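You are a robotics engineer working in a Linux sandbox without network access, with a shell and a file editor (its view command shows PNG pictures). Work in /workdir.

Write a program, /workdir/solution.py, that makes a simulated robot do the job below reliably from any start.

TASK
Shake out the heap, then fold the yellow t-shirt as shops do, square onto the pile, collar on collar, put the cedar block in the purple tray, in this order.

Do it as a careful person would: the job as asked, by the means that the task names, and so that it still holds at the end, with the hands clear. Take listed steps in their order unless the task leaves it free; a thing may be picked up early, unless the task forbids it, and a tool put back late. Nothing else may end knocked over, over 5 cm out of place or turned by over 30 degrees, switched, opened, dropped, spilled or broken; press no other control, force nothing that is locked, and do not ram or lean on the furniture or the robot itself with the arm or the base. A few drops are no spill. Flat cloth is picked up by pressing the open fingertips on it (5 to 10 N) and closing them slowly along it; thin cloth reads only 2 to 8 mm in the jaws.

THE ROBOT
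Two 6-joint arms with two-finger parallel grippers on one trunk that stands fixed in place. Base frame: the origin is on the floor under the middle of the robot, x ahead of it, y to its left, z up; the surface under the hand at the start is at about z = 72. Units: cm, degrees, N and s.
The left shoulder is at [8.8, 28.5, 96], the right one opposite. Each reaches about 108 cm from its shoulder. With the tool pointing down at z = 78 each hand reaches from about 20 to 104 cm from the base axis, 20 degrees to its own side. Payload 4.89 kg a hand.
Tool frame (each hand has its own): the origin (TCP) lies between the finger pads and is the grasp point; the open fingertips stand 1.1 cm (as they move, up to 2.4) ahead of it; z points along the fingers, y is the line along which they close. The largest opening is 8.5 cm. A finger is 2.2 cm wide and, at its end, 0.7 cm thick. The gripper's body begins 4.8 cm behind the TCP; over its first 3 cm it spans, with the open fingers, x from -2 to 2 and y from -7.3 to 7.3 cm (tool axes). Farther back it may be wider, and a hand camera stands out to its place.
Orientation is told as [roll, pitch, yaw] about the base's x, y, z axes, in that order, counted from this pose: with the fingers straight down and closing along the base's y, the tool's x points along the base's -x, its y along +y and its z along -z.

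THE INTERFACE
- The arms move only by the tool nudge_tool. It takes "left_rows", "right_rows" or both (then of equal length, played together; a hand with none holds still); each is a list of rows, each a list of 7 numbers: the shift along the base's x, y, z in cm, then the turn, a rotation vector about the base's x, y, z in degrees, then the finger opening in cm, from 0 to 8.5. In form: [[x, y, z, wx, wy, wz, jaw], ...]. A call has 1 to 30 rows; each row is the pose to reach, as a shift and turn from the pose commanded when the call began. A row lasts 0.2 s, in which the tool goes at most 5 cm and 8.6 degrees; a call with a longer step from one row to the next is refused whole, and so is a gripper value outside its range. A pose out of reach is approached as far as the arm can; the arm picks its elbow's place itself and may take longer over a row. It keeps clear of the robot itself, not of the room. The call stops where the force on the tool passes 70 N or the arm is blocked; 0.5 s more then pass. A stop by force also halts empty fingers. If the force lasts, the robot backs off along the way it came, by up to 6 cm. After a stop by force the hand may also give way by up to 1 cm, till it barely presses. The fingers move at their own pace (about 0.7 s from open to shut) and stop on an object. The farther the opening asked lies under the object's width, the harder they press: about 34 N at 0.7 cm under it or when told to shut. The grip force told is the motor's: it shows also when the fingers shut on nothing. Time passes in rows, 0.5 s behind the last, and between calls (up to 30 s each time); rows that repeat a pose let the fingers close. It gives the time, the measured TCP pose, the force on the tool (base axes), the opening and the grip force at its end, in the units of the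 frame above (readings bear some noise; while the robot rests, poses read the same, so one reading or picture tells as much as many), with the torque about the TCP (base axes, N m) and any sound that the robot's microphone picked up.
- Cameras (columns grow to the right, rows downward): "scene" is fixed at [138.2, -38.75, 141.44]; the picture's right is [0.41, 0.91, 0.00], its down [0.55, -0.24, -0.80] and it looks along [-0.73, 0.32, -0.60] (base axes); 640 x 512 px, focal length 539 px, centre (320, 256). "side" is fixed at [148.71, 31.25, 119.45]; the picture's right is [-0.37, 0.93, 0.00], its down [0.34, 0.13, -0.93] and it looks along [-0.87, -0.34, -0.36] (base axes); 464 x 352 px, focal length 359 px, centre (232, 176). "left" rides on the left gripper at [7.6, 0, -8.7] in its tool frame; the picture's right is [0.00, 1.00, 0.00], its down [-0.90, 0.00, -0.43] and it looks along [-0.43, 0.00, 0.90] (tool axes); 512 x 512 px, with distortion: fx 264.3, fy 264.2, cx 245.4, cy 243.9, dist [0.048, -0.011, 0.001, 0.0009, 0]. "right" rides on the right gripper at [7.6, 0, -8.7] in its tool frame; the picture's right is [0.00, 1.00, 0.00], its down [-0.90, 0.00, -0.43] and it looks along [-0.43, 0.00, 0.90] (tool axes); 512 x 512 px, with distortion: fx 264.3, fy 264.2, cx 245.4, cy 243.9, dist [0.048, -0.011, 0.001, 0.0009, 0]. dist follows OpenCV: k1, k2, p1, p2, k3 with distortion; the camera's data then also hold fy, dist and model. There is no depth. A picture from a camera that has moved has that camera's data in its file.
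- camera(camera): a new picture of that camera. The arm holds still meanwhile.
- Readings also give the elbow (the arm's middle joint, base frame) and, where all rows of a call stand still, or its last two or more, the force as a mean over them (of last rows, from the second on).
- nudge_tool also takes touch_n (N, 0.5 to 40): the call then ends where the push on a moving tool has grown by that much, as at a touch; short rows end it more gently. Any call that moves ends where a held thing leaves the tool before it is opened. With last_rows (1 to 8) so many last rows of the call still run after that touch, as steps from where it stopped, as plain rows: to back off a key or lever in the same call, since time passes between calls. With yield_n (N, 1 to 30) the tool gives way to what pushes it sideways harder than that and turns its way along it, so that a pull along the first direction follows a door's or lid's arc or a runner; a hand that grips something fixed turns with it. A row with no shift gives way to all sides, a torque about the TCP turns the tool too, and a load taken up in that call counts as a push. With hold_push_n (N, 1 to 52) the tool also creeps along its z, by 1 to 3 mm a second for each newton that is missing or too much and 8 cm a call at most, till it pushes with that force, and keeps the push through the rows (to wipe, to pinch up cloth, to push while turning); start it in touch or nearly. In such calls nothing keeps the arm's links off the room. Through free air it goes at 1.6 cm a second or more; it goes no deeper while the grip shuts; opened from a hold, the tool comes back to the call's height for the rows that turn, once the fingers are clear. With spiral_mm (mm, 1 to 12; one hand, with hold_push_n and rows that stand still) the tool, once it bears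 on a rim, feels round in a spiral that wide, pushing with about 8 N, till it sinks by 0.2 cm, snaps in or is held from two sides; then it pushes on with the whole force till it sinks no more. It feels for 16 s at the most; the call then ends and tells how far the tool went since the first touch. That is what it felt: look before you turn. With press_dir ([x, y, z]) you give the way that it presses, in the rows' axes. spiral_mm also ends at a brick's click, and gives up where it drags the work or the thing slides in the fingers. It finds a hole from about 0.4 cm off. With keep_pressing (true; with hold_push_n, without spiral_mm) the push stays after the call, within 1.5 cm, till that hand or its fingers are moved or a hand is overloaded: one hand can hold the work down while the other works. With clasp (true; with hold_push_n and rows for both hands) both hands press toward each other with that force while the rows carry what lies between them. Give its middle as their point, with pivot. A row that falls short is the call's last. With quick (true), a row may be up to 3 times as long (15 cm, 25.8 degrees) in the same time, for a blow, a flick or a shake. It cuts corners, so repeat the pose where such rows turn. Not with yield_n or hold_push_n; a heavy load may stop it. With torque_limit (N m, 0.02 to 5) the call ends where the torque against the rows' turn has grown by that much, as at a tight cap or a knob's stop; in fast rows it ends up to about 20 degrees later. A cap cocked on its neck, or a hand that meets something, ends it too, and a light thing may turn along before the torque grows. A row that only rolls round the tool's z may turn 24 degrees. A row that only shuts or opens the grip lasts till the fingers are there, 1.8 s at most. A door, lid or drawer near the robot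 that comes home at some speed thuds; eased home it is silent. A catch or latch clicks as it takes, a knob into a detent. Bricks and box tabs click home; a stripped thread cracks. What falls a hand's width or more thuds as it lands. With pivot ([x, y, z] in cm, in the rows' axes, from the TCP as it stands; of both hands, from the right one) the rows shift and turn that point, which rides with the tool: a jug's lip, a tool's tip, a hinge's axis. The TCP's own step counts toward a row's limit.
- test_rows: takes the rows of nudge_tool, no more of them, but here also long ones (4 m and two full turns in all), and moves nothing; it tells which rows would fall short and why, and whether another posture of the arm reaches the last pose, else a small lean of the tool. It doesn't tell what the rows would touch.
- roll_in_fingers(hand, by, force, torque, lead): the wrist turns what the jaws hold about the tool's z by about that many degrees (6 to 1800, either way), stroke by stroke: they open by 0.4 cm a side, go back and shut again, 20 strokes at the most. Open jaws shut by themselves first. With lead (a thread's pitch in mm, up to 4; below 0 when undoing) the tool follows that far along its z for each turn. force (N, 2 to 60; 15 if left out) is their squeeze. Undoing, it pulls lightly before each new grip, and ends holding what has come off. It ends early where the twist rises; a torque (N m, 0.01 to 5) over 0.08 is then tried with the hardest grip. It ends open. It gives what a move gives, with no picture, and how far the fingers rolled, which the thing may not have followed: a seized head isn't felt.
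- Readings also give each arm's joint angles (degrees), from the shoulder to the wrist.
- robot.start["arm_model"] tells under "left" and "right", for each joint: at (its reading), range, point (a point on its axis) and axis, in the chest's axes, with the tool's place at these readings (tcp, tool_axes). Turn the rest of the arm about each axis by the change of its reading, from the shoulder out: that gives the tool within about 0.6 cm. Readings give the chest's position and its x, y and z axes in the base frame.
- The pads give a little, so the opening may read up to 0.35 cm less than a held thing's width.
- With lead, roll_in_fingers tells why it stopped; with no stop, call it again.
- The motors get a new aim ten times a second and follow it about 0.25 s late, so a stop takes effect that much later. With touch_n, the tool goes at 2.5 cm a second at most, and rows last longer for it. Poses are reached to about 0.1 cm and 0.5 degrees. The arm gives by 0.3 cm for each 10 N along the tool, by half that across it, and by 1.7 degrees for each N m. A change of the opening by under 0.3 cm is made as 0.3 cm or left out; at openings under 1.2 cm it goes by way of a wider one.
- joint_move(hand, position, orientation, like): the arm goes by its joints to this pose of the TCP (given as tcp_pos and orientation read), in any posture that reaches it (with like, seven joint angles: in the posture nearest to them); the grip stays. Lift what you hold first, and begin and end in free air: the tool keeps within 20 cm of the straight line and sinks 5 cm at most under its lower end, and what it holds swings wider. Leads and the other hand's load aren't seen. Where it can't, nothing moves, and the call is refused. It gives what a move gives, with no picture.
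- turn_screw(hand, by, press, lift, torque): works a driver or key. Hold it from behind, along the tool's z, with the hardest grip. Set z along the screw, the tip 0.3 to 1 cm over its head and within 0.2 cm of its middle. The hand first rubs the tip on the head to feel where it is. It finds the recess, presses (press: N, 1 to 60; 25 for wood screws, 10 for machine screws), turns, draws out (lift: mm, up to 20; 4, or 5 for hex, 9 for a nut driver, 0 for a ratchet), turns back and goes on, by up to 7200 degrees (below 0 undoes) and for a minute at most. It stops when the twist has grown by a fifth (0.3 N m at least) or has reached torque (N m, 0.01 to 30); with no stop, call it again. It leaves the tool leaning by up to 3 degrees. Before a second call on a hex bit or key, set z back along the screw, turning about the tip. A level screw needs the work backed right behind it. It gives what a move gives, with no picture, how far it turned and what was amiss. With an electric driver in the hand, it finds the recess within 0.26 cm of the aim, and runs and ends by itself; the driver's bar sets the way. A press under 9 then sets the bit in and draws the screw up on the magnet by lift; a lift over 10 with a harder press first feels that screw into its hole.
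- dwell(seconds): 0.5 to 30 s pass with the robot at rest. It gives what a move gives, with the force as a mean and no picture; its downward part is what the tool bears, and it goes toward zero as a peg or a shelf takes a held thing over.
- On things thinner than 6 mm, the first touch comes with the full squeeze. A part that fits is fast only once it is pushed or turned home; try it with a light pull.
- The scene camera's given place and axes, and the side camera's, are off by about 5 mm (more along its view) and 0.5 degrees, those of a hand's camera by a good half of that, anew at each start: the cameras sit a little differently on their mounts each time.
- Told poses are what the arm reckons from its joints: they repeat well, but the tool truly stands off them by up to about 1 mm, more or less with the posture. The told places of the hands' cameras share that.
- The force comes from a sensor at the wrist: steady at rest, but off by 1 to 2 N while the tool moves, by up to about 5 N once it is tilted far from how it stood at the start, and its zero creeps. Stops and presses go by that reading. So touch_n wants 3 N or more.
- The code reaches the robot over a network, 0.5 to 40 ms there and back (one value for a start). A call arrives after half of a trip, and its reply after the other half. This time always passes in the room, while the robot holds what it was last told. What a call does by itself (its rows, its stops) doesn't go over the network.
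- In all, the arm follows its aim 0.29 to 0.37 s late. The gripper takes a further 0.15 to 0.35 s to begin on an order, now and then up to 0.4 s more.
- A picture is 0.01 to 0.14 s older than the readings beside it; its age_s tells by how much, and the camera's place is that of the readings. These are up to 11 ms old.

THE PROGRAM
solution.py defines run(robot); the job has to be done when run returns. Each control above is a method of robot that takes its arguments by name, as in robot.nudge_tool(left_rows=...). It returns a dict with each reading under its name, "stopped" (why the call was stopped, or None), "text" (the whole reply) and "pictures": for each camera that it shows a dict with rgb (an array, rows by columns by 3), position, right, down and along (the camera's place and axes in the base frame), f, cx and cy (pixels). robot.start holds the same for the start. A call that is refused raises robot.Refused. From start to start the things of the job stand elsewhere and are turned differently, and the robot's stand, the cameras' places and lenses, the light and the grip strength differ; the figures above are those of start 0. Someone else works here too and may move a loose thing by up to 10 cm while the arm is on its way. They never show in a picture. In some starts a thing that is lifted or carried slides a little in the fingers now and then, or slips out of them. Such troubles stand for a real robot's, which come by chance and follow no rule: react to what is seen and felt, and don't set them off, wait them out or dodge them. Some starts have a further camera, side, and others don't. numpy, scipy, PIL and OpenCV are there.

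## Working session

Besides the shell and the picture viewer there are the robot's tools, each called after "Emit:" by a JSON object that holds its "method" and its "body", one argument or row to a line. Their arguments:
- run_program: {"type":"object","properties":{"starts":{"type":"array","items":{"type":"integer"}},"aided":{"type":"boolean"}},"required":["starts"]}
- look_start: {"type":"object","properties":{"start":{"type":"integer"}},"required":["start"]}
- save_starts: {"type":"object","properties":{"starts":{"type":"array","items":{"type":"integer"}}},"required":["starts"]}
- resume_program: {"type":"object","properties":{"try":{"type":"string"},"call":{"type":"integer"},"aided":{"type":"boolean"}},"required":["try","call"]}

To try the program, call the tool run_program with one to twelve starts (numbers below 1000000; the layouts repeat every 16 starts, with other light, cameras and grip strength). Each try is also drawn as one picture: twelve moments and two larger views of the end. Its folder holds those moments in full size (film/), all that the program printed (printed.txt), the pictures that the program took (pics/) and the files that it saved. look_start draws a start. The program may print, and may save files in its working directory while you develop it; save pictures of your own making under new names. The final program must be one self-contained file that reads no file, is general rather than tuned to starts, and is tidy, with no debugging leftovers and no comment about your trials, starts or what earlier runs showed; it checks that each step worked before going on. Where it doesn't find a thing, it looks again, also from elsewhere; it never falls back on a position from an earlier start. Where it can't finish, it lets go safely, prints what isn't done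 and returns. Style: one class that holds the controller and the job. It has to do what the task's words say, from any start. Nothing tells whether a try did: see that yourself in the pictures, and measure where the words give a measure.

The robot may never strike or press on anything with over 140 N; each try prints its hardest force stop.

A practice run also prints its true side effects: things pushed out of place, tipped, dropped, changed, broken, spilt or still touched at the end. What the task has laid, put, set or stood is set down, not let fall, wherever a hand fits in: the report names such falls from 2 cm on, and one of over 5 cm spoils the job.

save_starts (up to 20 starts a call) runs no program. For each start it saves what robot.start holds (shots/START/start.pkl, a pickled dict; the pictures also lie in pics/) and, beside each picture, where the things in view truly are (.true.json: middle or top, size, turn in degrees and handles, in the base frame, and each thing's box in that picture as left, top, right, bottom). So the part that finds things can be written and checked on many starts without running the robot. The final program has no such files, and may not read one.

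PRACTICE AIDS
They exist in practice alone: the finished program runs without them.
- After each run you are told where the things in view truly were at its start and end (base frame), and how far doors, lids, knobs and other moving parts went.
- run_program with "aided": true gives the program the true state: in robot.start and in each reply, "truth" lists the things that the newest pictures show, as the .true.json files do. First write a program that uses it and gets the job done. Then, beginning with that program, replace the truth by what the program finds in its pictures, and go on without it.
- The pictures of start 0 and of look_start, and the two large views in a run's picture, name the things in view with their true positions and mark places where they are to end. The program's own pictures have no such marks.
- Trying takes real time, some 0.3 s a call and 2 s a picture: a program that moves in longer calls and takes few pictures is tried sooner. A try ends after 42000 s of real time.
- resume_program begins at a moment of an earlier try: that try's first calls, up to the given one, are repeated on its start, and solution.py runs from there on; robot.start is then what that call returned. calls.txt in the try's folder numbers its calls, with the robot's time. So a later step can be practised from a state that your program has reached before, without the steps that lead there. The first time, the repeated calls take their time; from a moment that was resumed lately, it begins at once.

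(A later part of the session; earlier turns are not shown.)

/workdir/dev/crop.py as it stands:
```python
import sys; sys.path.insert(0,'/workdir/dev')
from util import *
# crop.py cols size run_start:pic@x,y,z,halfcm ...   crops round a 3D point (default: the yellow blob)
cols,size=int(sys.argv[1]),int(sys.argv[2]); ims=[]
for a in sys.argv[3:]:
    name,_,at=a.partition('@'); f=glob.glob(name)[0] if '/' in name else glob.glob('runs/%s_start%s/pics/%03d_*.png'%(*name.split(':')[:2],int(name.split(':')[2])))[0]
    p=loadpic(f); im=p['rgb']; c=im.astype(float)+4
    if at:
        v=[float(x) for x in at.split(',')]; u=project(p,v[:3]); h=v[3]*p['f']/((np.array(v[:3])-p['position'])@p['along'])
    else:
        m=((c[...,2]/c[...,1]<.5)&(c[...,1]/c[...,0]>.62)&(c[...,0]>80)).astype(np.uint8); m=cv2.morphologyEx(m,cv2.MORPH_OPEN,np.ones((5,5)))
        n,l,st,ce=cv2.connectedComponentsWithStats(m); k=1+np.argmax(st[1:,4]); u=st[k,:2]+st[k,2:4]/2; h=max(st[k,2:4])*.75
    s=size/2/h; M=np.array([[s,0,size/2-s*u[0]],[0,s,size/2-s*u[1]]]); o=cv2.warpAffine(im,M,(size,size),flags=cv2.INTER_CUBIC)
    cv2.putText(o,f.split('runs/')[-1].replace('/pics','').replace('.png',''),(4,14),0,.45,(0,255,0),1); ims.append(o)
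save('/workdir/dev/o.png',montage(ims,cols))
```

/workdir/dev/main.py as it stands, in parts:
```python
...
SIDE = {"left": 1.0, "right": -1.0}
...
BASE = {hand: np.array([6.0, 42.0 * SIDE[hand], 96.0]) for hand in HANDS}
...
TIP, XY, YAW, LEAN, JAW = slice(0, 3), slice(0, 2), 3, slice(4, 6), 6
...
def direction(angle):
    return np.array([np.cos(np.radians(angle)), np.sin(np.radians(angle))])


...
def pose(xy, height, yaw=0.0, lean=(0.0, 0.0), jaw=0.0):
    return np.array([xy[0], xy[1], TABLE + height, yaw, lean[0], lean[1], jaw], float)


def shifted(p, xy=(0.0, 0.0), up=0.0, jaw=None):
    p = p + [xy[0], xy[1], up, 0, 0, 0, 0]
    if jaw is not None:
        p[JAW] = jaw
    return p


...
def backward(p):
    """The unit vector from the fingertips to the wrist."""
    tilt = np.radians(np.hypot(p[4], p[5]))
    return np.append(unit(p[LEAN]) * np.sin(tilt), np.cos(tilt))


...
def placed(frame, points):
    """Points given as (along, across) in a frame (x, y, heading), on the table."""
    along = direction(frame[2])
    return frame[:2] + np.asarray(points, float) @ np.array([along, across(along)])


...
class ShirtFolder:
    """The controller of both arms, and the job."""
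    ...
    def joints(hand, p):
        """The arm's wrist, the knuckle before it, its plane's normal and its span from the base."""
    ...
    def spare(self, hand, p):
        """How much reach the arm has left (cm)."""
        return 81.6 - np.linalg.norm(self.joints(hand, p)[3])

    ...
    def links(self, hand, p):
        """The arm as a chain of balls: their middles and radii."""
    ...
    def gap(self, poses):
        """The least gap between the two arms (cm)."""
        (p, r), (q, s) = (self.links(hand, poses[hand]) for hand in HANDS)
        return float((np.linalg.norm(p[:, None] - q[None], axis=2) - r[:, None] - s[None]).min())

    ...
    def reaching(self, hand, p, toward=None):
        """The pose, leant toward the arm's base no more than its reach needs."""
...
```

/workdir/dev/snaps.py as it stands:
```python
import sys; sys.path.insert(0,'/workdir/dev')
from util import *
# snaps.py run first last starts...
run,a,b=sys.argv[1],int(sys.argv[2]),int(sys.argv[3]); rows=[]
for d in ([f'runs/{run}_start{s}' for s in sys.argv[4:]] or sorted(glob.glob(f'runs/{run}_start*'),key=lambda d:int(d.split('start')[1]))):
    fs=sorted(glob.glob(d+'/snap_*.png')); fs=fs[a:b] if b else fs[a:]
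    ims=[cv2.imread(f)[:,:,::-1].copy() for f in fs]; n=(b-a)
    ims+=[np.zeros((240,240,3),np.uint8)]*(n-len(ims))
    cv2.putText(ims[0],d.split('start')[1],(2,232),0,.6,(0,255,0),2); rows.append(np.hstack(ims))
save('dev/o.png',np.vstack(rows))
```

```bash
cd /workdir; grep -h "pile" runs/012_start*/log.txt | grep -v "on pile" | cut -c1-100; cd dev; python -c "
from main import *
b=ShirtFolder.__new__(ShirtFolder)
P={0:(67.2,-40.5),1:(63.1,50.9),3:(54.7,60.6),4:(57.9,46.2),5:(77.2,-35.5),9:(80.8,-40.5),11:(78,35.6)}
for s,c in P.items():
    far='right' if c[1]>0 else 'left'; f=np.append(c,0)
    out=[]
    for along,h in ((12.5,25),(9,6.3),(0,16),(-9,6.3)):
        xy=placed(f,(along,8*SIDE[far])); p=b.reaching(far,pose(xy,h)); out.append((round(np.linalg.norm(xy-BASE[far][:2])),round(np.linalg.norm(p[LEAN])),round(float(b.spare(far,p)),1)))
    print(s,c,out)
for L in (50,60,68,75,82,90):
  for h in (6.3,25):
    d=max(x for x in np.arange(90,125,.1) if b.spare('right',pose(BASE['right'][:2]+direction(50)*x,h,lean=-direction(50)*L))>0.2); print(L,h,round(d,1),end=' | ')
"
```

```text
[   10   6.4] pile [67.2, -40.8, -177.8] [22.7, 18.7]
[   10   6.5] pile [62.8, 50.9, 3.2] [22.9, 19.2]
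[   10   6.4] pile [77.2, 35.1, 1.0] [22.7, 19.1]
[    9   6.4] pile [57.3, 55.3, 2.5] [22.9, 19.2]
[   10   6.6] pile [77.5, 36.1, 1.8] [22.7, 19.0]
[   10   6.8] pile [77.6, -40.4, -177.7] [22.6, 18.7]
[    9   6.3] pile [54.2, 61.0, 2.7] [22.6, 18.9]
    b.note('CARRY', b.carry_to_pile())
  File "solution.py", line 903, in carry_to_pile
[   10   6.4] pile [57.4, 46.1, 2.6] [23.1, 19.3]
[    9   6.3] pile [77.5, -35.6, -177.8] [22.9, 19.2]
[   10   6.9] pile [81.4, -40.6, -179.2] [22.4, 18.9]
0 (67.2, -40.5) [(105, 38, 0.7), (102, 25, 0.7), (96, 14, 0.8), (91, 0, 1.1)]
1 (63.1, 50.9) [(110, 58, 0.6), (108, 44, 0.6), (102, 28, 0.8), (98, 13, 0.7)]
3 (54.7, 60.6) [(113, 68, -1.5), (111, 68, -1.4), (106, 39, 0.6), (103, 26, 0.7)]
4 (57.9, 46.2) [(103, 33, 0.7), (101, 21, 0.6), (96, 12, 0.7), (91, 0, 1.1)]
5 (77.2, -35.5) [(109, 53, 0.6), (106, 38, 0.7), (99, 21, 0.8), (93, 4, 0.6)]
9 (80.8, -40.5) [(115, 68, -3.6), (112, 68, -2.7), (106, 37, 0.7), (99, 18, 0.6)]
11 (78, 35.6) [(109, 56, 0.6), (107, 40, 0.7), (100, 22, 0.8), (94, 5, 0.7)]
50 6.3 108.9 | 50 25 108.6 | 60 6.3 109.5 | 60 25 110.4 | 68 6.3 109.2 | 68 25 110.9 | 75 6.3 108.2 | 75 25 110.8 | 82 6.3 106.7 | 82 25 110.1 | 90 6.3 104.4 | 90 25 108.7 | 
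```

```bash
cd /workdir; python dev/snaps.py 012 0 9 2 9 13 3 5 4 11; for s in 2 9 13; do echo == $s; grep -E "snap|flat|front|plans|laid|FLAT|!" runs/012_start$s/log.txt | sed -e 's/F \[[^]]*\] T \[[^]]*\]//g' | cut -c1-190 | head -40; done
```

```text
== 2
[   13  10.0] snap 1 [67.6, 33.1] 302
[  182  29.9] snap 2 [65.6, 7.7] 636
[  182  29.9] plans [2.9, 2.9]
[  495  50.9]   laid | [ 78. 21. 73.2 -20.5 0.1 -0. ]  w 0.28 j -14 -14 | [ 78. -21. 73.2 4.5 0.2 0. ]  w 0.28 j 1 -1
[  528  55.6] snap 3 [63.2, -1.1] 1100
[  528  55.6] flat [46.4, -2.6, 4.9] 11.37 -4.08 -5.29 34.95
[  528  55.6] plans [2.0, -7.6, 2.2, -8.1]
[  835  80.0]   laid | [ 43. -19.4 73.3 -45.9 0.1 -0. ]  w 0.25 j 2 2 | [ 73.1 -19.4 73.2 42.5 -0.7 -0.3]  w 0.31 j -35 35
[  860  85.3] snap 4 [59.3, -0.1] 1407
[  860  85.3] flat [59.3, -21.5, 90.7] 1.32 -0.12 -2.06 43.6
[  860  85.3] front [61.79999923706055, 70.5999984741211]
[  860  85.3] plans [-6.5, 1.0, 3.0, 1.0, 1.5]
[ 1161 107.1]   laid | [ 71.6 19.5 73.3 42.5 -23.9 25.7]  w 0.25 j 46 46 | [ 44.4 19.4 73.2 45.7 -25.1 24.6]  w 0.28 j 16 -16
[ 1192 112.7] snap 5 [58.5, 1.8] 1293
[ 1192 112.7] flat [58.8, 22.7, -88.1] 2.38 1.46 -2.69 43.91
[ 1192 112.7] plans [2.0, 2.0, 2.2, 2.2]
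[ 1516 135.8]   laid | [ 78. 18.6 73.2 -148.4 -0.3 -0.2]  w 0.36 j -141 -141 | [ 77.9 -18.6 73.2 -22.2 0.2 0. ]  w 0.25 j 30 -30
[ 1543 142.6] snap 6 [63.7, -1.2] 1095
[ 1543 142.6] flat [46.9, 3.7, -14.1] 8.92 -1.99 -1.34 37.34
[ 1543 142.6] plans [2.2, -7.7, 2.0, -8.1]
[ 1829 167.1]   laid | [ 72.8 19.4 73.2 -43.4 -0.4 0.4]  w 0.36 j -36 -36 | [43.3 19.3 73.3 46.3 0.1 0.1]  w 0.31 j 2 -2
[ 1857 173.4] snap 7 [56.7, 1.3] 1375
[ 1857 173.4] plans [2.1, 2.1, 2.1, 2.1]
[ 2196 196.0]   laid | [ 77.9 18.6 73.3 -142.4 -0.2 -0.6]  w 0.28 j -134 -134 | [ 77.9 -18.6 73.2 -42.9 0.3 0.2]  w 0.31 j 51 -51
[ 2220 202.9] snap 8 [64.9, -0.5] 1152
[ 2220 202.9] flat [47.2, -0.6, -0.2] 9.02 -5.39 -4.52 33.93
[ 2220 202.9] plans [2.1, -8.1, 2.1, -7.8]
[ 2441 227.6]   laid | [ 73.1 19.4 73.2 -41.8 -0.2 0.1]  w 0.39 j -34 -34 | [43. 19.4 73.2 43.4 0.2 0.3]  w 0.31 j 5 -5
    frame = b.shake_out(); b.note('FLAT', frame)
    raise RuntimeError("the shirt would not lie flat")
RuntimeError: the shirt would not lie flat
[ 2459 235.9] snap 9 [64.9, -0.5] 1152
[ 2463 239.6] snap 10 [64.9, -0.5] 1152
[ 2524 256.9] snap 11 [64.9, -0.5] 1152
[ 2528 260.8] snap 12 [64.9, -0.5] 1152
[ 2577 279.0] snap 13 [64.9, -0.5] 1152
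[ 2579 280.4] snap 14 [64.9, -0.5] 1152
== 9
[   13   9.5] snap 1 [71.0, 32.0] 294
[  215  29.4] snap 2 [67.4, 6.8] 621
[  215  29.4] plans [2.8, 2.8]
[  629  53.0]   laid | [ 78.1 21. 73.2 -19.5 0.1 0.1]  w 0.29 j -14 -13 | [ 78. -21. 73.2 2.4 -0.1 0.1]  w 0.29 j 4 -3
[  664  57.6] snap 3 [63.9, -0.9] 1126
[  664  57.6] flat [46.7, -3.1, 5.8] 10.7 -4.11 -5.48 35.91
[  664  57.6] plans [2.0, -7.8, 2.2, -7.9]
[  968  82.8]   laid | [ 43.3 -19.4 73.3 -45.4 0.1 -0. ]  w 0.32 j 3 3 | [ 72.7 -19.4 73.2 45.4 -0.7 -0.1]  w 0.32 j -38 38
[  997  88.1] snap 4 [58.2, -1.3] 1392
[  997  88.1] flat [57.7, -22.5, 89.1] 1.25 -0.77 -1.26 43.25
[  997  88.1] front [65.19999694824219, 69.5]
[  997  88.1] plans [-4.9, 1.0, 3.0, 1.0, 1.1]
[ 1266 109.8]   laid | [ 71.4 19.4 73.2 42.9 -24.3 25.7]  w 0.25 j 47 46 | [ 44.7 19.4 73.3 42.9 -23.7 25.6]  w 0.32 j 19 -19
[ 1301 116.2] snap 5 [57.6, 0.6] 1312
[ 1301 116.2] flat [58.4, 21.6, -87.9] 2.47 1.63 -4.59 43.44
[ 1301 116.2] plans [2.2, 2.2, 2.0, 2.0]
[ 1621 140.4]   laid | [ 78. 21. 73.2 -25.5 -0.1 0.2]  w 0.29 j -20 -20 | [ 78. -21. 73.2 18.6 0. 0. ]  w 0.25 j -13 13
[ 1646 145.1] snap 6 [64.8, 0.6] 1360
[ 1646 145.1] flat [44.6, 1.3, -2.6] 3.25 -6.15 -4.81 39.66
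[ 1646 145.1] plans [2.1, -7.5, 2.1, -8.1]
[ 1961 169.6]   laid | [ 73.2 19.4 73.2 -44.9 -0.4 0.3]  w 0.36 j -37 -37 | [42.8 19.3 73.3 43.9 0.1 0.2]  w 0.29 j 4 -4
[ 1992 174.8] snap 7 [58.4, 0.3] 1384
[ 1992 174.8] flat [57.3, 21.3, -87.0] 1.28 -1.21 -1.03 43.09
[ 1992 174.8] front [7.900000095367432, 4.5]
[ 1992 174.8] plans [3.0, -6.7, 6.1, 3.0, -0.7]
[ 2252 198.8]   laid | [42.6 15.3 73.2 45.4 0. 0. ]  w 0.36 j 64 64 | [ 42.7 -15.3 73.2 135. 0.1 -0.1]  w 0.29 j -116 116
[ 2288 208.5] snap 8 [60.8, -0.5] 1373
[ 2288 208.5] flat [39.8, -2.0, 4.1] 1.32 -0.67 -0.68 43.14
[ 2288 208.5] front [6.099999904632568, 5.800000190734863]
[ 2288 208.5] FLAT [39.8, -2.0, 4.1]
[ 2288 208.5] plans [2.6, 2.6]
[ 2433 228.6] snap 9 [60.8, -4.3] 1047
[ 2433 228.6] plans [2.6, 2.6]
[ 2569 248.8] snap 10 [60.4, -1.0] 752
[ 2569 248.8] plans [2.3, -10.4]
[ 2716 267.8] snap 11 [70.9, -0.1] 398
[ 2799 283.4] snap 12 [70.9, -0.1] 398
[ 2801 284.8] snap 13 [70.9, -0.1] 398
[ 2805 287.9] snap 14 [70.9, -0.1] 398
[ 2870 304.1] snap 15 [70.9, -0.1] 398
== 13
[   12   8.4] snap 1 [71.7, -21.9] 301
[  211  28.8] snap 2 [70.0, -6.0] 539
[  211  28.8] flat [61.7, -7.0, -0.3] 15.75 18.5 18.5 20.36
[  211  28.8] plans [2.1, -4.9, 2.1, -5.8]
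[  608  54.4]   laid | [ 48. -19.4 73.3 -19.4 0. 0.1]  w 0.28 j 26 26 | [ 80. -19.4 73.2 50.8 -0.7 -0.2]  w 0.24 j -44 44
[  644  61.7] snap 3 [61.8, -4.8] 1224
[  644  61.7] plans [-2.1, -2.1, 2.3, 2.3]
[  956  86.7]   laid | [ 83.9 14.5 73.2 -46.8 0.3 -0.2]  w 0.32 j -37 -37 | [ 83.9 -14.5 73.2 61.5 -0. 0.4]  w 0.32 j -51 52
[  987  91.5] snap 4 [66.8, -0.7] 1273
[  987  91.5] flat [86.4, 0.0, -177.4] 5.89 -1.95 -4.55 38.01
[  987  91.5] plans [2.1, -1.4, 2.1, -1.7]
[ 1288 114.0]   laid | [49.3 19.3 73.3 46. 0.1 0.2]  w 0.28 j 58 58 | [ 79.4 19.4 73.2 138.7 -7.6 -5.4]  w 0.28 j -107 107
[ 1316 120.7] snap 5 [65.3, 1.4] 1372
[ 1316 120.7] flat [66.4, 22.4, -92.9] 0.9 -1.03 -0.55 43.13
[ 1316 120.7] front [58.5, 58.5]
[ 1316 120.7] plans [1.0, -8.3, -5.2, 1.0, 3.0]
[ 1593 142.5]   laid | [ 50.7 -19.2 73.3 -44.6 -24.9 -24.9]  w 0.28 j 13 12 | [ 78. -19.6 73.2 -43.7 -24.7 -25.5]  w 0.45 j 48 -47
[ 1628 150.4] snap 6 [63.8, -1.4] 1370
[ 1628 150.4] flat [64.4, -22.5, 89.0] 1.45 -4.52 0.64 43.56
[ 1628 150.4] front [7.199999809265137, 5.699999809265137]
[ 1628 150.4] plans [-10.3, 3.0, 1.0, 3.0, 6.1]
[ 1940 173.8]   laid | [87.6 13.3 73.3 50.6 0.2 -0. ]  w 0.32 j 61 61 | [ 87.5 -13.3 73.3 49.1 0.1 0.2]  w 0.32 j -39 39
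[ 1969 181.2] snap 7 [67.4, -0.2] 1435
[ 1969 181.2] flat [88.8, -0.3, -180.0] 1.19 -1.9 -4.35 43.35
[ 1969 181.2] front [5.599999904632568, 5.800000190734863]
[ 1969 181.2] FLAT [88.8, -0.3, -180.0]
[ 1969 181.2] plans [1.3, 2.6]
[ 2123 199.8] snap 8 [67.8, 3.0] 1138
[ 2123 199.8] plans [1.8, -1.3]
[ 2268 220.6] snap 9 [68.3, -1.2] 811
[ 2268 220.6] plans [-11.2, 2.3]
[ 2428 239.5] snap 10 [58.4, -1.3] 419
[ 2672 259.5]   laid | [ 48.8 62.4 78.3 47.6 -25.8 23.5]  w 0.38 j -17 -17 | [ 49.8 47.4 78.4 137.4 -24.3 -25.8]  w 0.38 j -82 82
[ 2700 266.8] snap 11 [58.0, 55.3] 434
[ 2703 268.4] snap 12 [58.0, 55.3] 434
[ 2705 270.5] snap 13 [58.0, 55.3] 434
[ 2726 289.4] snap 14 [58.0, 55.3] 434
[ 2728 290.7] snap 15 [58.0, 55.3] 434
```

View /workdir/dev/o.png

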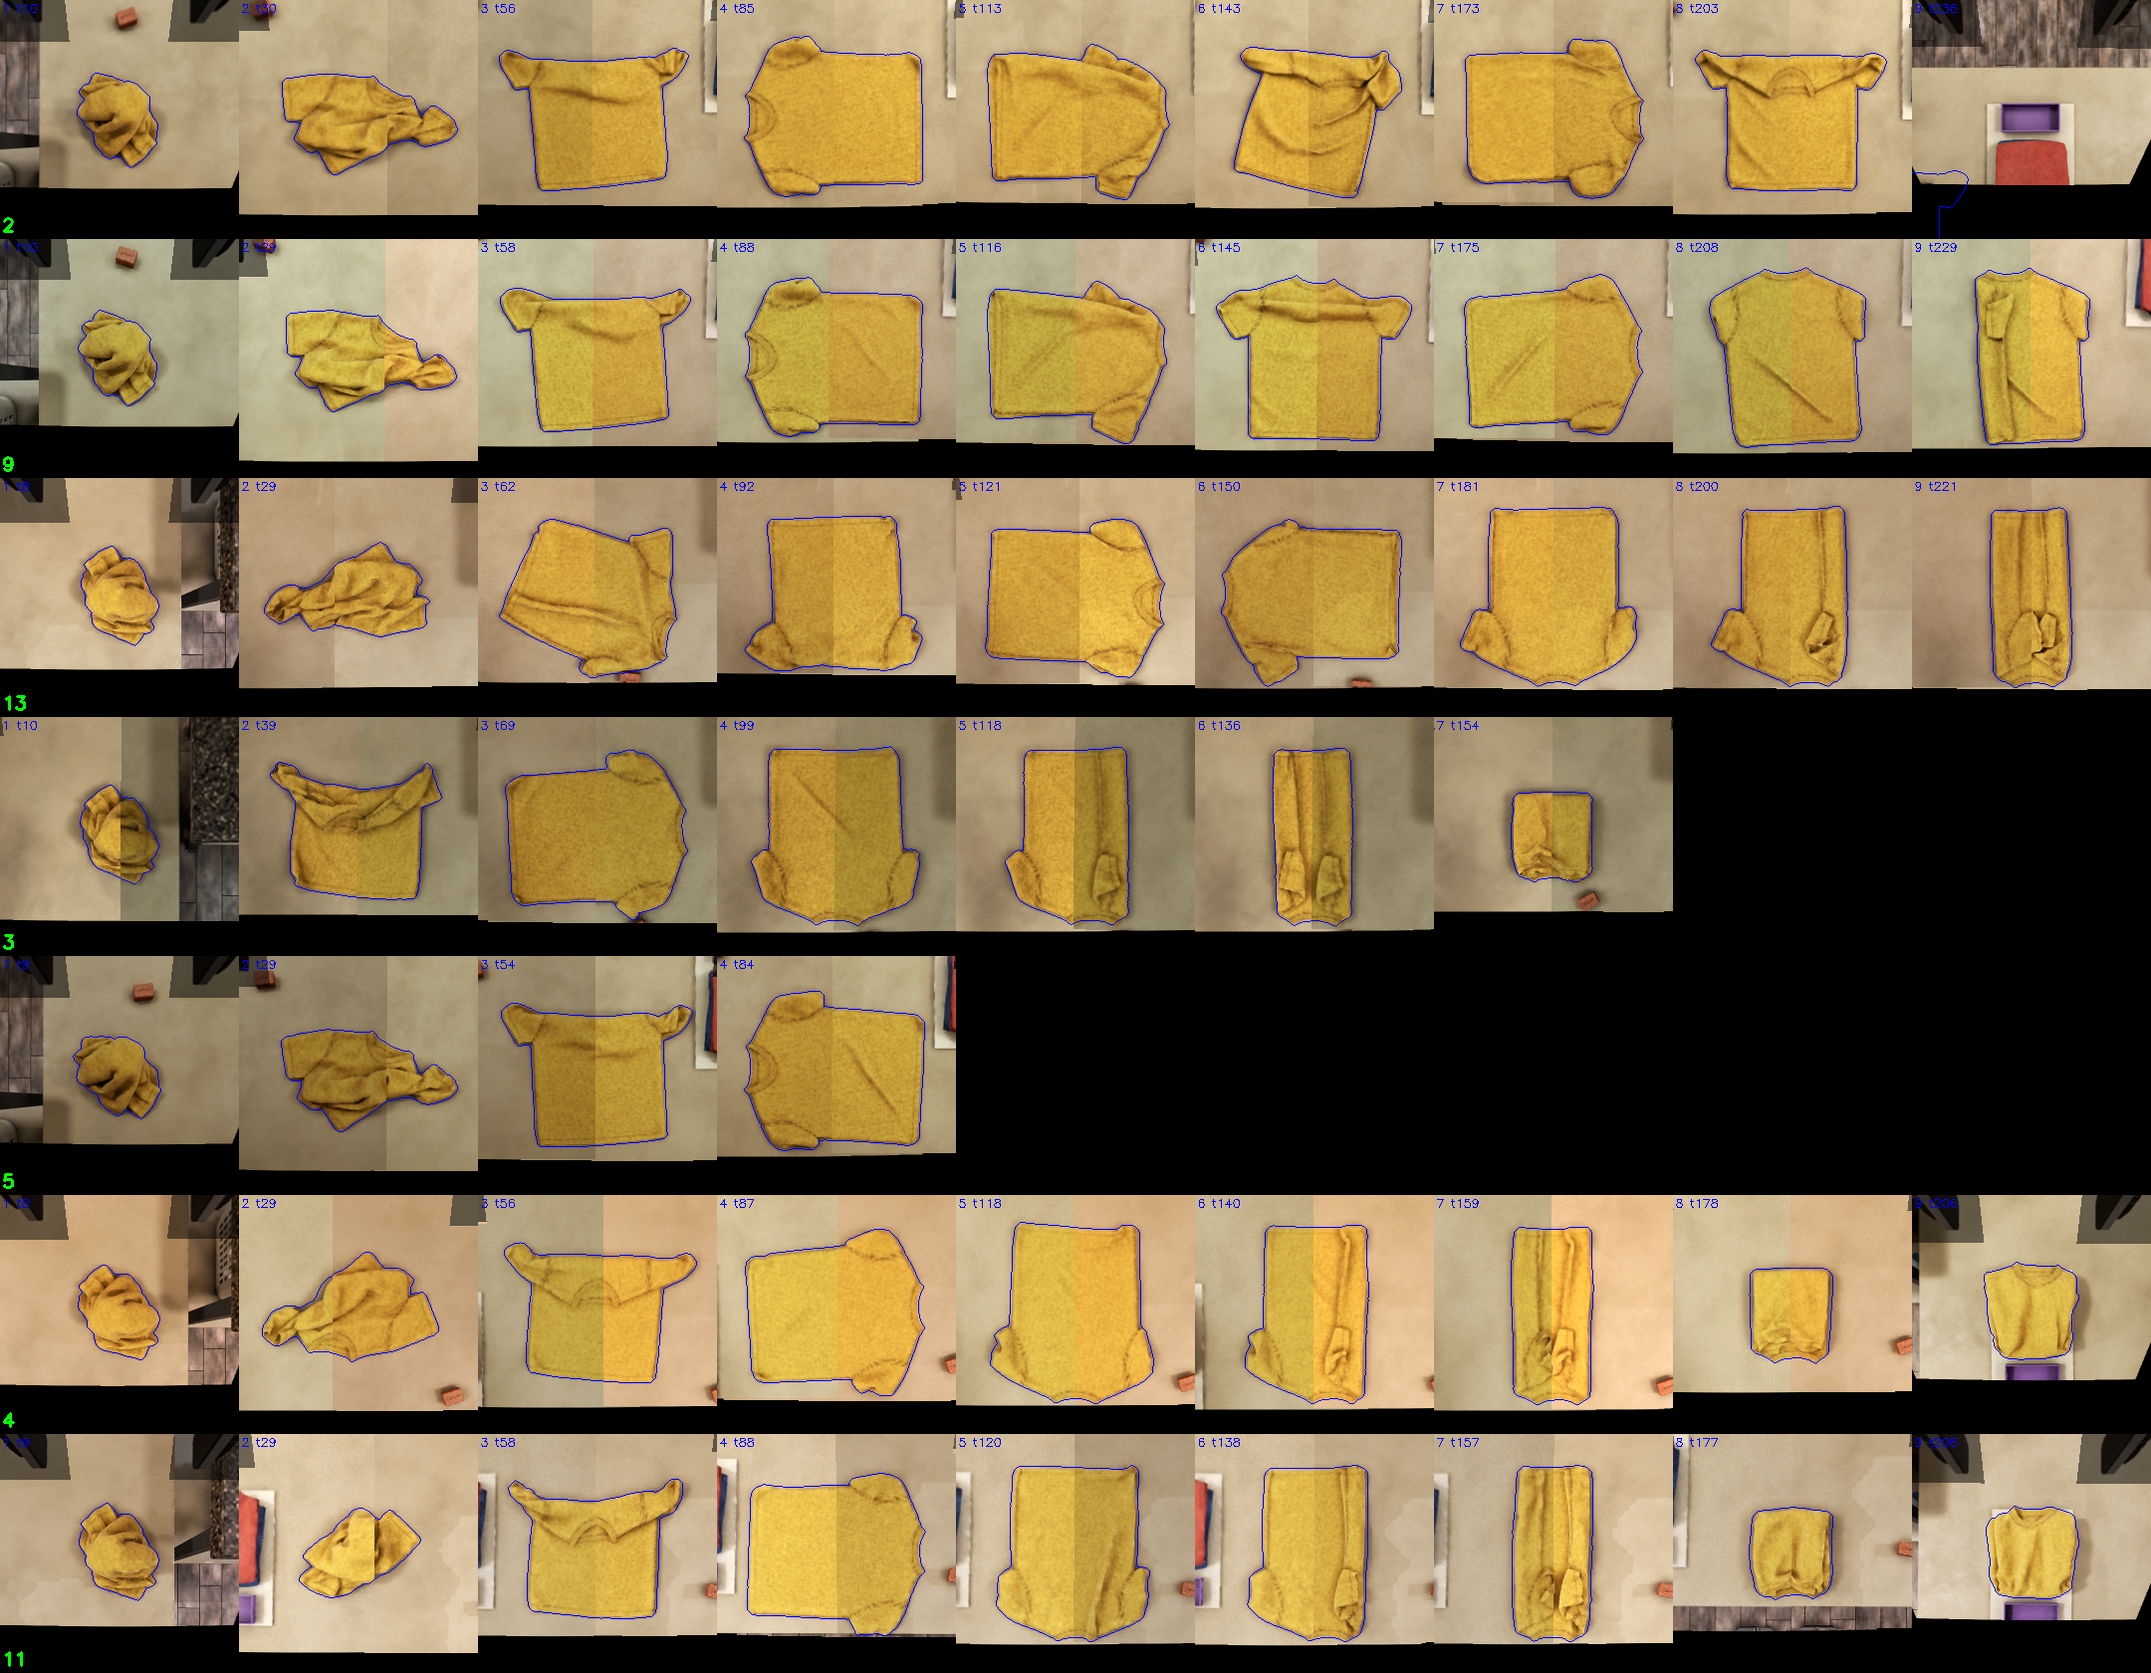

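```bash
cd /workdir; for s in 2 9; do awk '$2+0>85 && $2+0<112 || $3+0>85 && $3+0<112' runs/012_start$s/log.txt | grep -E "pinched|lifted|taut|laid|!" | cut -c1-250; ls runs/012_start$s/pics | grep -E "(side|scene).png" | tr '\n' ' '; echo; done; for s in 3 5 4; do grep -E "!|Error" runs/012_start$s/log.txt | cut -c1-250; done; tail -22 runs/012_start9/log.txt | cut -c1-250
```

```text
[  918  92.8]   pinched | [ 72.2 -18.9 72.2 -42.1 -1.1 -2. ] F [-2.8, -0.9, 6.7] T [3.0, 16.0] w 0.45 j -7 -8 | [ 45.9 -19.4 72.1 -45.2 -2.1 -1.1] F [-0.1, -0.1, 5.6] T [1.0, -11.0] w 0.28 j 57 -57
[  975  96.3]   lifted | [ 70.8 -11.2 119. -0.3 -23.5 0.2] F [-0.7, 0.0, -1.1] T [2.0, -7.0] w 0.25 j 32 31 | [ 45.3 -11.2 119. -0.6 -25.9 0.5] F [0.0, -0.2, -1.4] T [1.0, -13.0] w 0.28 j 28 -27
[ 1003  97.8]   taut | [ 72. -11.1 118.9 -0.3 -23.4 0.2] F [-2.1, -0.3, -1.1] T [7.0, 6.0] w 0.25 j 31 31 | [ 44.1 -11.2 119.1 -0.6 -26. 0.5] F [1.7, -0.3, -1.9] T [-1.0, -24.0] w 0.28 j 28 -28
[ 1161 107.1]   laid | [ 71.6 19.5 73.3 42.5 -23.9 25.7] F [-3.2, -0.3, 1.6] T [12.0, -3.0] w 0.25 j 46 46 | [ 44.4 19.4 73.2 45.7 -25.1 24.6] F [1.1, -0.5, -0.2] T [3.0, -17.0] w 0.28 j 16 -16
000_scene.png 000_side.png 032_side.png 048_side.png 064_side.png 080_side.png 095_side.png 112_side.png 127_side.png 
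[   88  18.6]   pinched | [ 62.1 29.2 72.2 -88.4 -5.3 -0.1] F [-0.4, 0.9, 4.5] T [-3.0, -5.0] w 0.29 j -89 -89 | [ 35. -45. 102. 0.1 0. -0.1] F [0.0, -0.1, 0.2] T [2.0, 2.0] w 4.0 j -33 33
[ 1058  95.5]   pinched | [ 70.2 -20.3 72.2 -43.8 -1.8 -1.7] F [-2.8, 0.2, 4.3] T [-2.0, -5.0] w 0.29 j -8 -8 | [ 44.6 -20. 72.1 -44.4 -2.2 -1.3] F [1.4, 0.6, 4.5] T [5.0, 6.0] w 0.36 j 56 -56
[ 1111  99.0]   lifted | [ 70.3 -11.1 119.1 -0.3 -23.8 0. ] F [0.5, 0.1, -0.5] T [-2.0, 11.0] w 0.25 j 32 32 | [ 45.7 -11.2 119. -0.4 -24.5 0.5] F [1.6, 1.0, -0.1] T [-13.0, 15.0] w 0.32 j 27 -27
[ 1133 100.5]   taut | [ 71.7 -11.2 119.1 -0.3 -23.6 0. ] F [-1.9, 0.6, 0.1] T [-8.0, 16.0] w 0.25 j 31 31 | [ 44.3 -11.3 118.9 -0.4 -24.6 0.5] F [3.7, 0.6, -0.1] T [-10.0, 16.0] w 0.32 j 28 -28
[ 1266 109.8]   laid | [ 71.4 19.4 73.2 42.9 -24.3 25.7] F [-2.0, -0.7, -0.4] T [8.0, 3.0] w 0.25 j 47 46 | [ 44.7 19.4 73.3 42.9 -23.7 25.6] F [1.6, 0.2, -1.2] T [-11.0, -21.0] w 0.32 j 19 -19
000_scene.png 000_side.png 032_side.png 048_side.png 064_side.png 083_side.png 098_side.png 113_side.png 134_side.png 151_side.png 167_side.png 180_side.png 
[ 2086 176.3]     ! right hand out of reach, approached as far as the arm can: row 5 (row 5: the arm would meet the other arm; short by 1.0 cm and 0.0 degrees)
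[ 2088 177.1]     ! right hand out of reach, approached as far as the arm can: row 1 (row 1: the arm would meet the other arm; short by 3.4 cm and 0.0 degrees)
[ 2089 178.0]     ! right hand out of reach, approached as far as the arm can: row 1 (row 1: the arm would meet the other arm; short by 3.4 cm and 0.0 degrees)
[ 2090 178.8]     ! right hand out of reach, approached as far as the arm can: row 1 (row 1: the arm would meet the other arm; short by 3.4 cm and 0.0 degrees)
    raise RuntimeError("an arm was held up: %s" % (self.state["stopped"] or "out of reach"))
RuntimeError: an arm was held up: out of reach
[ 2097 180.3]     ! right hand out of reach, approached as far as the arm can: row 4 (row 4: the arm would meet the other arm; short by 0.4 cm and 0.0 degrees)
[ 2098 181.1]     ! right hand out of reach, approached as far as the arm can: row 1 (row 1: the arm would meet the other arm; short by 2.3 cm and 0.0 degrees)
[ 2101 182.0]     ! right hand out of reach, approached as far as the arm can: row 1 (row 1: the arm would meet the other arm; short by 3.8 cm and 0.0 degrees)
[ 2102 182.8]     ! right hand out of reach, approached as far as the arm can: row 1 (row 1: the arm would meet the other arm; short by 3.8 cm and 0.0 degrees)
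[ 1205 111.0]     ! left hand out of reach, approached as far as the arm can: row 6 (row 6: the arm would meet the robot's body; short by 0.4 cm and 0.0 degrees)
[ 1206 111.8]     ! left hand out of reach, approached as far as the arm can: row 1 (row 1: the arm would meet the robot's body; short by 3.1 cm and 0.0 degrees)
[ 1206 112.7]     ! left hand out of reach, approached as far as the arm can: row 1 (row 1: the arm would meet the robot's body; short by 3.2 cm and 0.0 degrees)
[ 1207 113.5]     ! left hand out of reach, approached as far as the arm can: row 1 (row 1: the arm would meet the robot's body; short by 3.2 cm and 0.0 degrees)
    raise RuntimeError("an arm was held up: %s" % (self.state["stopped"] or "out of reach"))
RuntimeError: an arm was held up: out of reach
[ 1208 114.7]     ! left hand out of reach, approached as far as the arm can: row 3 (row 3: the arm would meet the robot's body; short by 0.5 cm and 0.0 degrees)
[ 1209 115.6]     ! left hand out of reach, approached as far as the arm can: row 1 (row 1: the arm would meet the robot's body; short by 0.5 cm and 0.0 degrees)
[ 1210 116.4]     ! left hand out of reach, approached as far as the arm can: row 1 (row 1: the arm would meet the robot's body; short by 2.6 cm and 0.0 degrees) / right hand out of reach, approached as far as the arm can: row 1 (row 1: the arm would
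[ 1210 117.2]     ! left hand out of reach, approached as far as the arm can: row 1 (row 1: the arm would meet the robot's body; short by 4.2 cm and 0.0 degrees) / right hand out of reach, approached as far as the arm can: row 1 (row 1: the arm would
[ 2444 212.6]     ! left hand out of reach, approached as far as the arm can: row 13 (row 13: the arm would meet the other arm; short by 4.3 cm and 1.0 degrees)
[ 2445 213.5]     ! left hand out of reach, approached as far as the arm can: row 1 (row 1: the arm would meet the other arm; short by 1.2 cm and 0.0 degrees)
[ 2445 214.4]     ! left hand out of reach, approached as far as the arm can: row 1 (row 1: the arm would meet the other arm; short by 4.0 cm and 0.0 degrees)
[ 2446 215.4]     ! left hand out of reach, approached as far as the arm can: row 1 (row 1: the arm would meet the other arm; short by 4.2 cm and 1.0 degrees)
    raise RuntimeError("an arm was held up: %s" % (self.state["stopped"] or "out of reach"))
RuntimeError: an arm was held up: out of reach
[ 2447 216.3]     ! left hand out of reach, approached as far as the arm can: row 1 (row 1: the arm would meet the other arm; short by 2.4 cm and 0.0 degrees)
[ 2805 287.9] snap 14 [70.9, -0.1] 398
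[ 2805 287.9] found [95.7, 30.3] 71.56 5.06 3.72
[ 2810 293.2]   gripped | [ 95.7 30.3 72.4 -18.1 -0.3 -0.2] F [0.3, 0.3, -1.0] T [-5.0, 3.0] w 4.79 j -19 -19 | [ 50. -32. 101.9 -0.1 -0.1 0. ] F [-0.2, 0.3, -0.1] T [-1.0, -4.0] w 4.03 j -4 4
[ 2826 296.7]   carried | [62. 0.1 73.5 0.1 0.1 0.1] F [-0.8, 0.4, -0.5] T [-3.0, -12.0] w 4.79 j 26 26 | [ 50. -32. 101.9 -0.1 -0.1 0. ] F [-0.5, 0.3, 0.1] T [-3.0, -7.0] w 4.03 j -4 4
[ 2841 298.1]   set | [62. 0.1 72.6 0.1 -0.1 -0.3] F [-0.9, 0.7, 0.4] T [-10.0, -13.0] w 4.79 j 26 26 | [ 50. -32. 101.9 -0.1 -0.1 0. ] F [-0.3, 0.4, -0.2] T [-5.0, -5.0] w 4.03 j -4 4
[ 2870 304.1] snap 15 [70.9, -0.1] 398
[ 2870 304.1] found [98.5, -40.4] 88.73 14.82 7.34
[ 2873 307.1] snap 16 [70.9, -0.1] 398
[ 2873 307.1] found [61.9, -0.1] 90.0 5.25 3.75
[ 2918 313.6]   gripped | [ 50. 32. 102. 0.1 -0.2 0.1] F [0.3, 0.1, -0.2] T [-3.0, 3.0] w 4.03 j -4 -4 | [61.9 -0.1 72.9 -0.3 -0.1 -0.1] F [-0.8, 0.3, 0.7] T [-3.0, -8.0] w 4.97 j 26 -26
[ 2977 318.5]   carried | [ 50. 31.9 102. 0.1 -0.2 0.1] F [0.0, 0.4, 0.2] T [-7.0, 1.0] w 4.03 j -4 -4 | [ 98.5 -40.4 76.5 -1.3 -1.9 -0.7] F [-0.5, 0.2, -0.4] T [5.0, -7.0] w 4.97 j -6 6
[ 3009 320.8]   set | [ 50. 32. 102. 0.1 -0.2 0.1] F [0.3, 0.4, 0.2] T [-7.0, 3.0] w 4.03 j -4 -4 | [ 98.5 -40.4 73.6 -1.3 -1.9 -0.7] F [-0.1, 1.0, 1.5] T [-4.0, -7.0] w 4.93 j -6 6
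[ 3057 325.1] snap 17 [70.9, -0.1] 398
[ 3058 326.3] snap 18 [70.9, -0.1] 398
[ 3090 348.0] Traceback (most recent call last):
  File "solution.py", line 1019, in run
    b.stow_block(); b.note('BLOCK')
    ~~~~~~~~~~~~^^
  File "solution.py", line 978, in stow_block
    raise RuntimeError("the block would not go in the tray")
RuntimeError: the block would not go in the tray
```

```bash
cd /workdir; grep -A8 " HEM" runs/012_start9/log.txt | cut -c1-260; grep -B2 -m1 "meet the other" runs/012_start3/log.txt | cut -c1-260; grep -B1 -m1 "robot's body" runs/012_start5/log.txt | cut -c1-260; ls runs/012_start9/pics | grep png | tail -22 | tr '\n' ' '; ls runs/012_start3/pics | grep png | tail -8 | tr '\n' ' '; ls runs/012_start2/pics | grep png | sed -n 28,40p | tr '\n' ' '; grep -A1 "snap 7" runs/012_start2/log.txt; cat dev/util.py
```

```text
[ 2716 267.8] HEM
[ 2716 267.8] package [71.3, -0.2, 3.1] [22.6, 19.2] 0.08
[ 2716 267.8] short [-5.1, 2.5] spots [7.5, 6.7] [6.9, -6.4]
[ 2716 267.8] margin 3.09
[ 2735 273.8]   down | [ 79.9 8.6 72.4 -42. 4.2 4.7] F [-1.1, 0.7, 7.5] T [-16.0, 7.0] w 4.57 j -29 -29 | [ 80.2 -7.9 72.4 -131.9 4.6 -4. ] F [-0.6, -0.7, 7.4] T [3.0, 17.0] w 4.54 j 145 -145
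[ 2772 276.3]   pinched | [ 78.7 7.2 72.6 -41.9 3.5 4.3] F [2.7, 1.4, 10.6] T [-6.0, 6.0] w 0.0 j -28 -28 | [ 79. -6.5 72.5 -131.9 4.3 -4. ] F [1.0, -1.8, 11.6] T [-7.0, 8.0] w 0.29 j 146 -147
[ 2794 278.4] CARRY False
[ 2799 283.4] snap 12 [70.9, -0.1] 398
[ 2799 283.4] on pile [9.6, -40.5] 2.29 [22.6, 19.2] 0.08
[ 1910 170.2]   over | [62.8 66.8 97.6 92.5 -0.7 25.1] F [0.6, 0.1, -0.7] T [-3.0, 3.0] w 0.62 j 46 46 | [ 63.5 52.6 97.6 92.9 -34.9 -58.5] F [1.0, 1.0, -1.1] T [10.0, 24.0] w 0.47 j -37 37
[ 2050 174.6]   laid | [ 44.5 67.5 78.3 47.5 -25.6 23.6] F [1.3, 0.9, -0.5] T [-26.0, -1.0] w 0.62 j -27 -27 | [ 45.1 53.3 78.3 137.6 -23.4 -26.2] F [1.3, 1.3, 0.3] T [7.0, 20.0] w 0.47 j -78 78
[ 2086 176.3]     ! right hand out of reach, approached as far as the arm can: row 5 (row 5: the arm would meet the other arm; short by 1.0 cm and 0.0 degrees)
[ 1182 109.2]   laid | [ 42.6 16.8 73.2 49.3 -26.9 22.6] F [0.6, -0.9, -1.8] T [-15.0, -6.0] w 0.29 j 59 59 | [ 42.6 -13.6 73.3 133.3 -25.5 -24.1] F [0.5, 1.3, 0.4] T [7.0, 7.0] w 0.29 j -119 118
[ 1205 111.0]     ! left hand out of reach, approached as far as the arm can: row 6 (row 6: the arm would meet the robot's body; short by 0.4 cm and 0.0 degrees)
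213_left.png 214_right.png 216_left.png 217_right.png 219_left.png 220_right.png 223_left.png 224_right.png 226_left.png 227_right.png 229_left.png 230_right.png 232_left.png 233_right.png 235_left.png 236_right.png 238_left.png 239_right.png 241_left.png 242_right.png 244_left.png 245_right.png 114_left.png 115_right.png 122_side.png 125_left.png 126_right.png 132_side.png 135_side.png 137_side.png 103_left.png 104_right.png 112_side.png 117_left.png 118_right.png 127_side.png 133_right.png 135_left.png 145_right.png 147_left.png 158_right.png 160_right.png [ 1857 173.4] snap 7 [56.7, 1.3] 1375
[ 1857 173.4] hems [(np.float32(3.62), array([ 49.3, -12.8,  55.1]))]
import pickle,cv2,numpy as np,json,glob,os
def project(p,P):
    d=np.asarray(P,float)-np.asarray(p['position'])
    z=d@np.asarray(p['along']); x=d@np.asarray(p['right'])/z; y=d@np.asarray(p['down'])/z
    if 'dist' in p:
        k1,k2,p1,p2,k3=p['dist']; r=x*x+y*y; g=1+k1*r+k2*r*r+k3*r**3
        x,y=x*g+2*p1*x*y+p2*(r+2*x*x), y*g+p1*(r+2*y*y)+2*p2*x*y
        z=np.where(r>2.5,-1,z)
    u=x*p['f']+p['cx']; v=y*p.get('fy',p['f'])+p['cy']
    return np.stack([np.where(z>0,u,-1),np.where(z>0,v,-1)],-1)
def ortho(p,z=72,x0=20,x1=135,y0=-80,y1=90,res=0.25):
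    xs=np.arange(x1,x0,-res); ys=np.arange(y1,y0,-res)
    X,Y=np.meshgrid(xs,ys,indexing='ij')
    uv=project(p,np.stack([X,Y,np.full_like(X,z)],-1)).astype(np.float32)
    return cv2.remap(p['rgb'],uv[...,0],uv[...,1],cv2.INTER_CUBIC)
def grid(im,x1,y1,res,step=10):
    im=im.copy();H,W=im.shape[:2]
    for x in range(0,200,step):
        r=int((x1-x)/res)
        if 0<=r<H: cv2.line(im,(0,r),(8,r),(0,255,0),1); cv2.putText(im,str(x),(10,r+4),0,.35,(0,255,0),1)
    for y in range(-200,200,step):
        c=int((y1-y)/res)
        if 0<=c<W: cv2.line(im,(c,0),(c,8),(0,255,0),1); cv2.putText(im,str(y),(c-8,20),0,.35,(0,255,0),1)
    return im
def loadpic(f):
    p=json.load(open(f[:-4]+'.json')); p['rgb']=cv2.imread(f)[:,:,::-1].copy(); return p
def montage(ims,n,size=None):
    if size: ims=[cv2.resize(i,size,interpolation=cv2.INTER_AREA) for i in ims]
    H=max(i.shape[0] for i in ims);W=max(i.shape[1] for i in ims)
    ims=[np.pad(i,((0,H-i.shape[0]),(0,W-i.shape[1]),(0,0))) for i in ims]
    while len(ims)%n: ims.append(np.zeros_like(ims[0]))
    return np.vstack([np.hstack(ims[i:i+n]) for i in range(0,len(ims),n)])
def save(f,im): cv2.imwrite(f,np.ascontiguousarray(im[:,:,::-1]))
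```

```bash
cd /workdir/dev; cat > t8.py <<'E'
from mock import *
from util import *
b=ShirtFolder.__new__(ShirtFolder)
def P(*a): return np.array([*a,3.0])
def back(p,out,rise): k=backward(p); return shifted(p,k[:2]*out,.8+rise+k[2]*out)
L,R=P(44.5,67.5,78.3,47.5,-25.6,23.6),P(45.1,53.3,78.3,137.6,-23.4,-26.2)
for o,r in((0,-.8),(0,0),(2,0),(4,1),(6,2)):
    l,q=back(L,o,r),back(R,o,r); print(o,round(b.gap({'left':l,'right':q}),1),round(81.6-b.spare('left',l),1))
    (p,r1),(q,s)=b.links('left',l),b.links('right',q); D=np.linalg.norm(p[:,None]-q[None],axis=2)-r1[:,None]-s[None]; print(D.reshape(8,12,8,12).min((1,3))[:4])
L,R=P(42.6,16.8,73.2,49.3,-26.9,22.6),P(42.6,-13.6,73.3,133.3,-25.5,-24.1)
for o,r in((0,-.8),(0,0),(2,0),(4,1),(6,2)):
    l,q=back(L,o,r),back(R,o,r); print(o,round(81.6-b.spare('left',l),1),round(81.6-b.spare('right',q),1),b.joints('left',l)[:2],b.joints('right',q)[:2])
E
python t8.py; cd ..; python dev/crop.py 4 420 012:9:180 012:9:183 012:9:184 012:3:137 2>&1 | tail -1; ls runs/012_start9/pics | grep png | sed -n 52,70p | tr '\n' ' '
```

```text
0 0.5 34.0
[[25.5 14.4  0.5  1.4  4.3 17.1 18.1 18.3]
 [51.  41.4 30.2 24.2 24.8 29.5 35.5 30.1]
 [58.5 32.6 24.4 16.2 16.  18.3 24.4 19.6]
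 [57.6 32.5 23.9 15.9 16.  18.7 24.6 19.9]]
0 0.5 34.2
[[25.7 14.4  0.5  1.3  4.2 16.8 18.  18. ]
 [50.3 41.2 30.  24.  24.6 29.5 35.5 30.1]
 [58.6 32.6 24.4 16.2 16.  18.3 24.4 19.6]
 [57.7 32.5 23.9 15.9 16.  18.7 24.6 19.9]]
2 -0.1 34.8
[[27.4 14.2 -0.1  0.8  3.3 14.9 16.6 16.3]
 [48.3 41.6 30.5 24.5 25.  30.3 36.4 30.9]
 [59.9 34.1 26.  17.8 17.5 19.4 25.7 20.8]
 [59.  34.  25.5 17.4 17.4 19.7 25.8 21. ]]
4 -0.3 35.8
[[29.  14.1 -0.3  0.7  2.4 12.9 15.4 14.4]
 [45.8 41.4 30.4 24.5 24.9 31.1 37.  31.8]
 [61.5 35.6 27.6 19.4 18.9 20.6 27.  22.1]
 [60.6 35.4 27.1 19.  18.8 20.8 27.1 22.2]]
6 -0.1 37.0
[[30.2 14.  -0.1  0.6  1.8 11.1 14.4 12.8]
 [43.7 40.9 29.9 24.2 24.5 31.9 37.4 32.6]
 [63.1 37.1 29.3 21.  20.4 21.8 28.4 23.3]
 [62.2 36.9 28.7 20.5 20.2 22.  28.4 23.4]]
0 18.3 20.4 (array([30.9, 26.7, 95. ]), array([22.2, 27.3, 90. ])) (array([ 31.5, -24.1,  95.1]), array([ 23. , -25.5,  90. ]))
0 18.1 20.1 (array([30.9, 26.7, 95.8]), array([22.2, 27.3, 90.8])) (array([ 31.5, -24.1,  95.9]), array([ 23. , -25.5,  90.8]))
2 16.3 18.5 (array([30. , 27.4, 97.4]), array([21.3, 27.8, 92.5])) (array([ 30.6, -24.9,  97.5]), array([ 22.1, -26.1,  92.5]))
4 14.6 16.9 (array([ 29.1,  28.1, 100. ]), array([20.3, 28.3, 95.2])) (array([ 29.8, -25.7, 100.1]), array([ 21.2, -26.7,  95.2]))
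6 13.4 15.6 (array([ 28.2,  28.9, 102.7]), array([19.4, 28.8, 98. ])) (array([ 29. , -26.5, 102.8]), array([ 20.3, -27.3,  98. ]))
IndexError: list index out of range
161_right.png 167_side.png 171_left.png 172_right.png 179_right.png 180_side.png 182_right.png 184_left.png 194_right.png 196_left.png 206_right.png 208_right.png 210_left.png 211_right.png 213_left.png 214_right.png 216_left.png 217_right.png 219_left.png 
```

```bash
cd /workdir; python dev/crop.py 4 420 012:9:171 012:9:180@72,0,73,18 012:3:135 012:3:137@54,60,77,25
```

```text
(no output)
```

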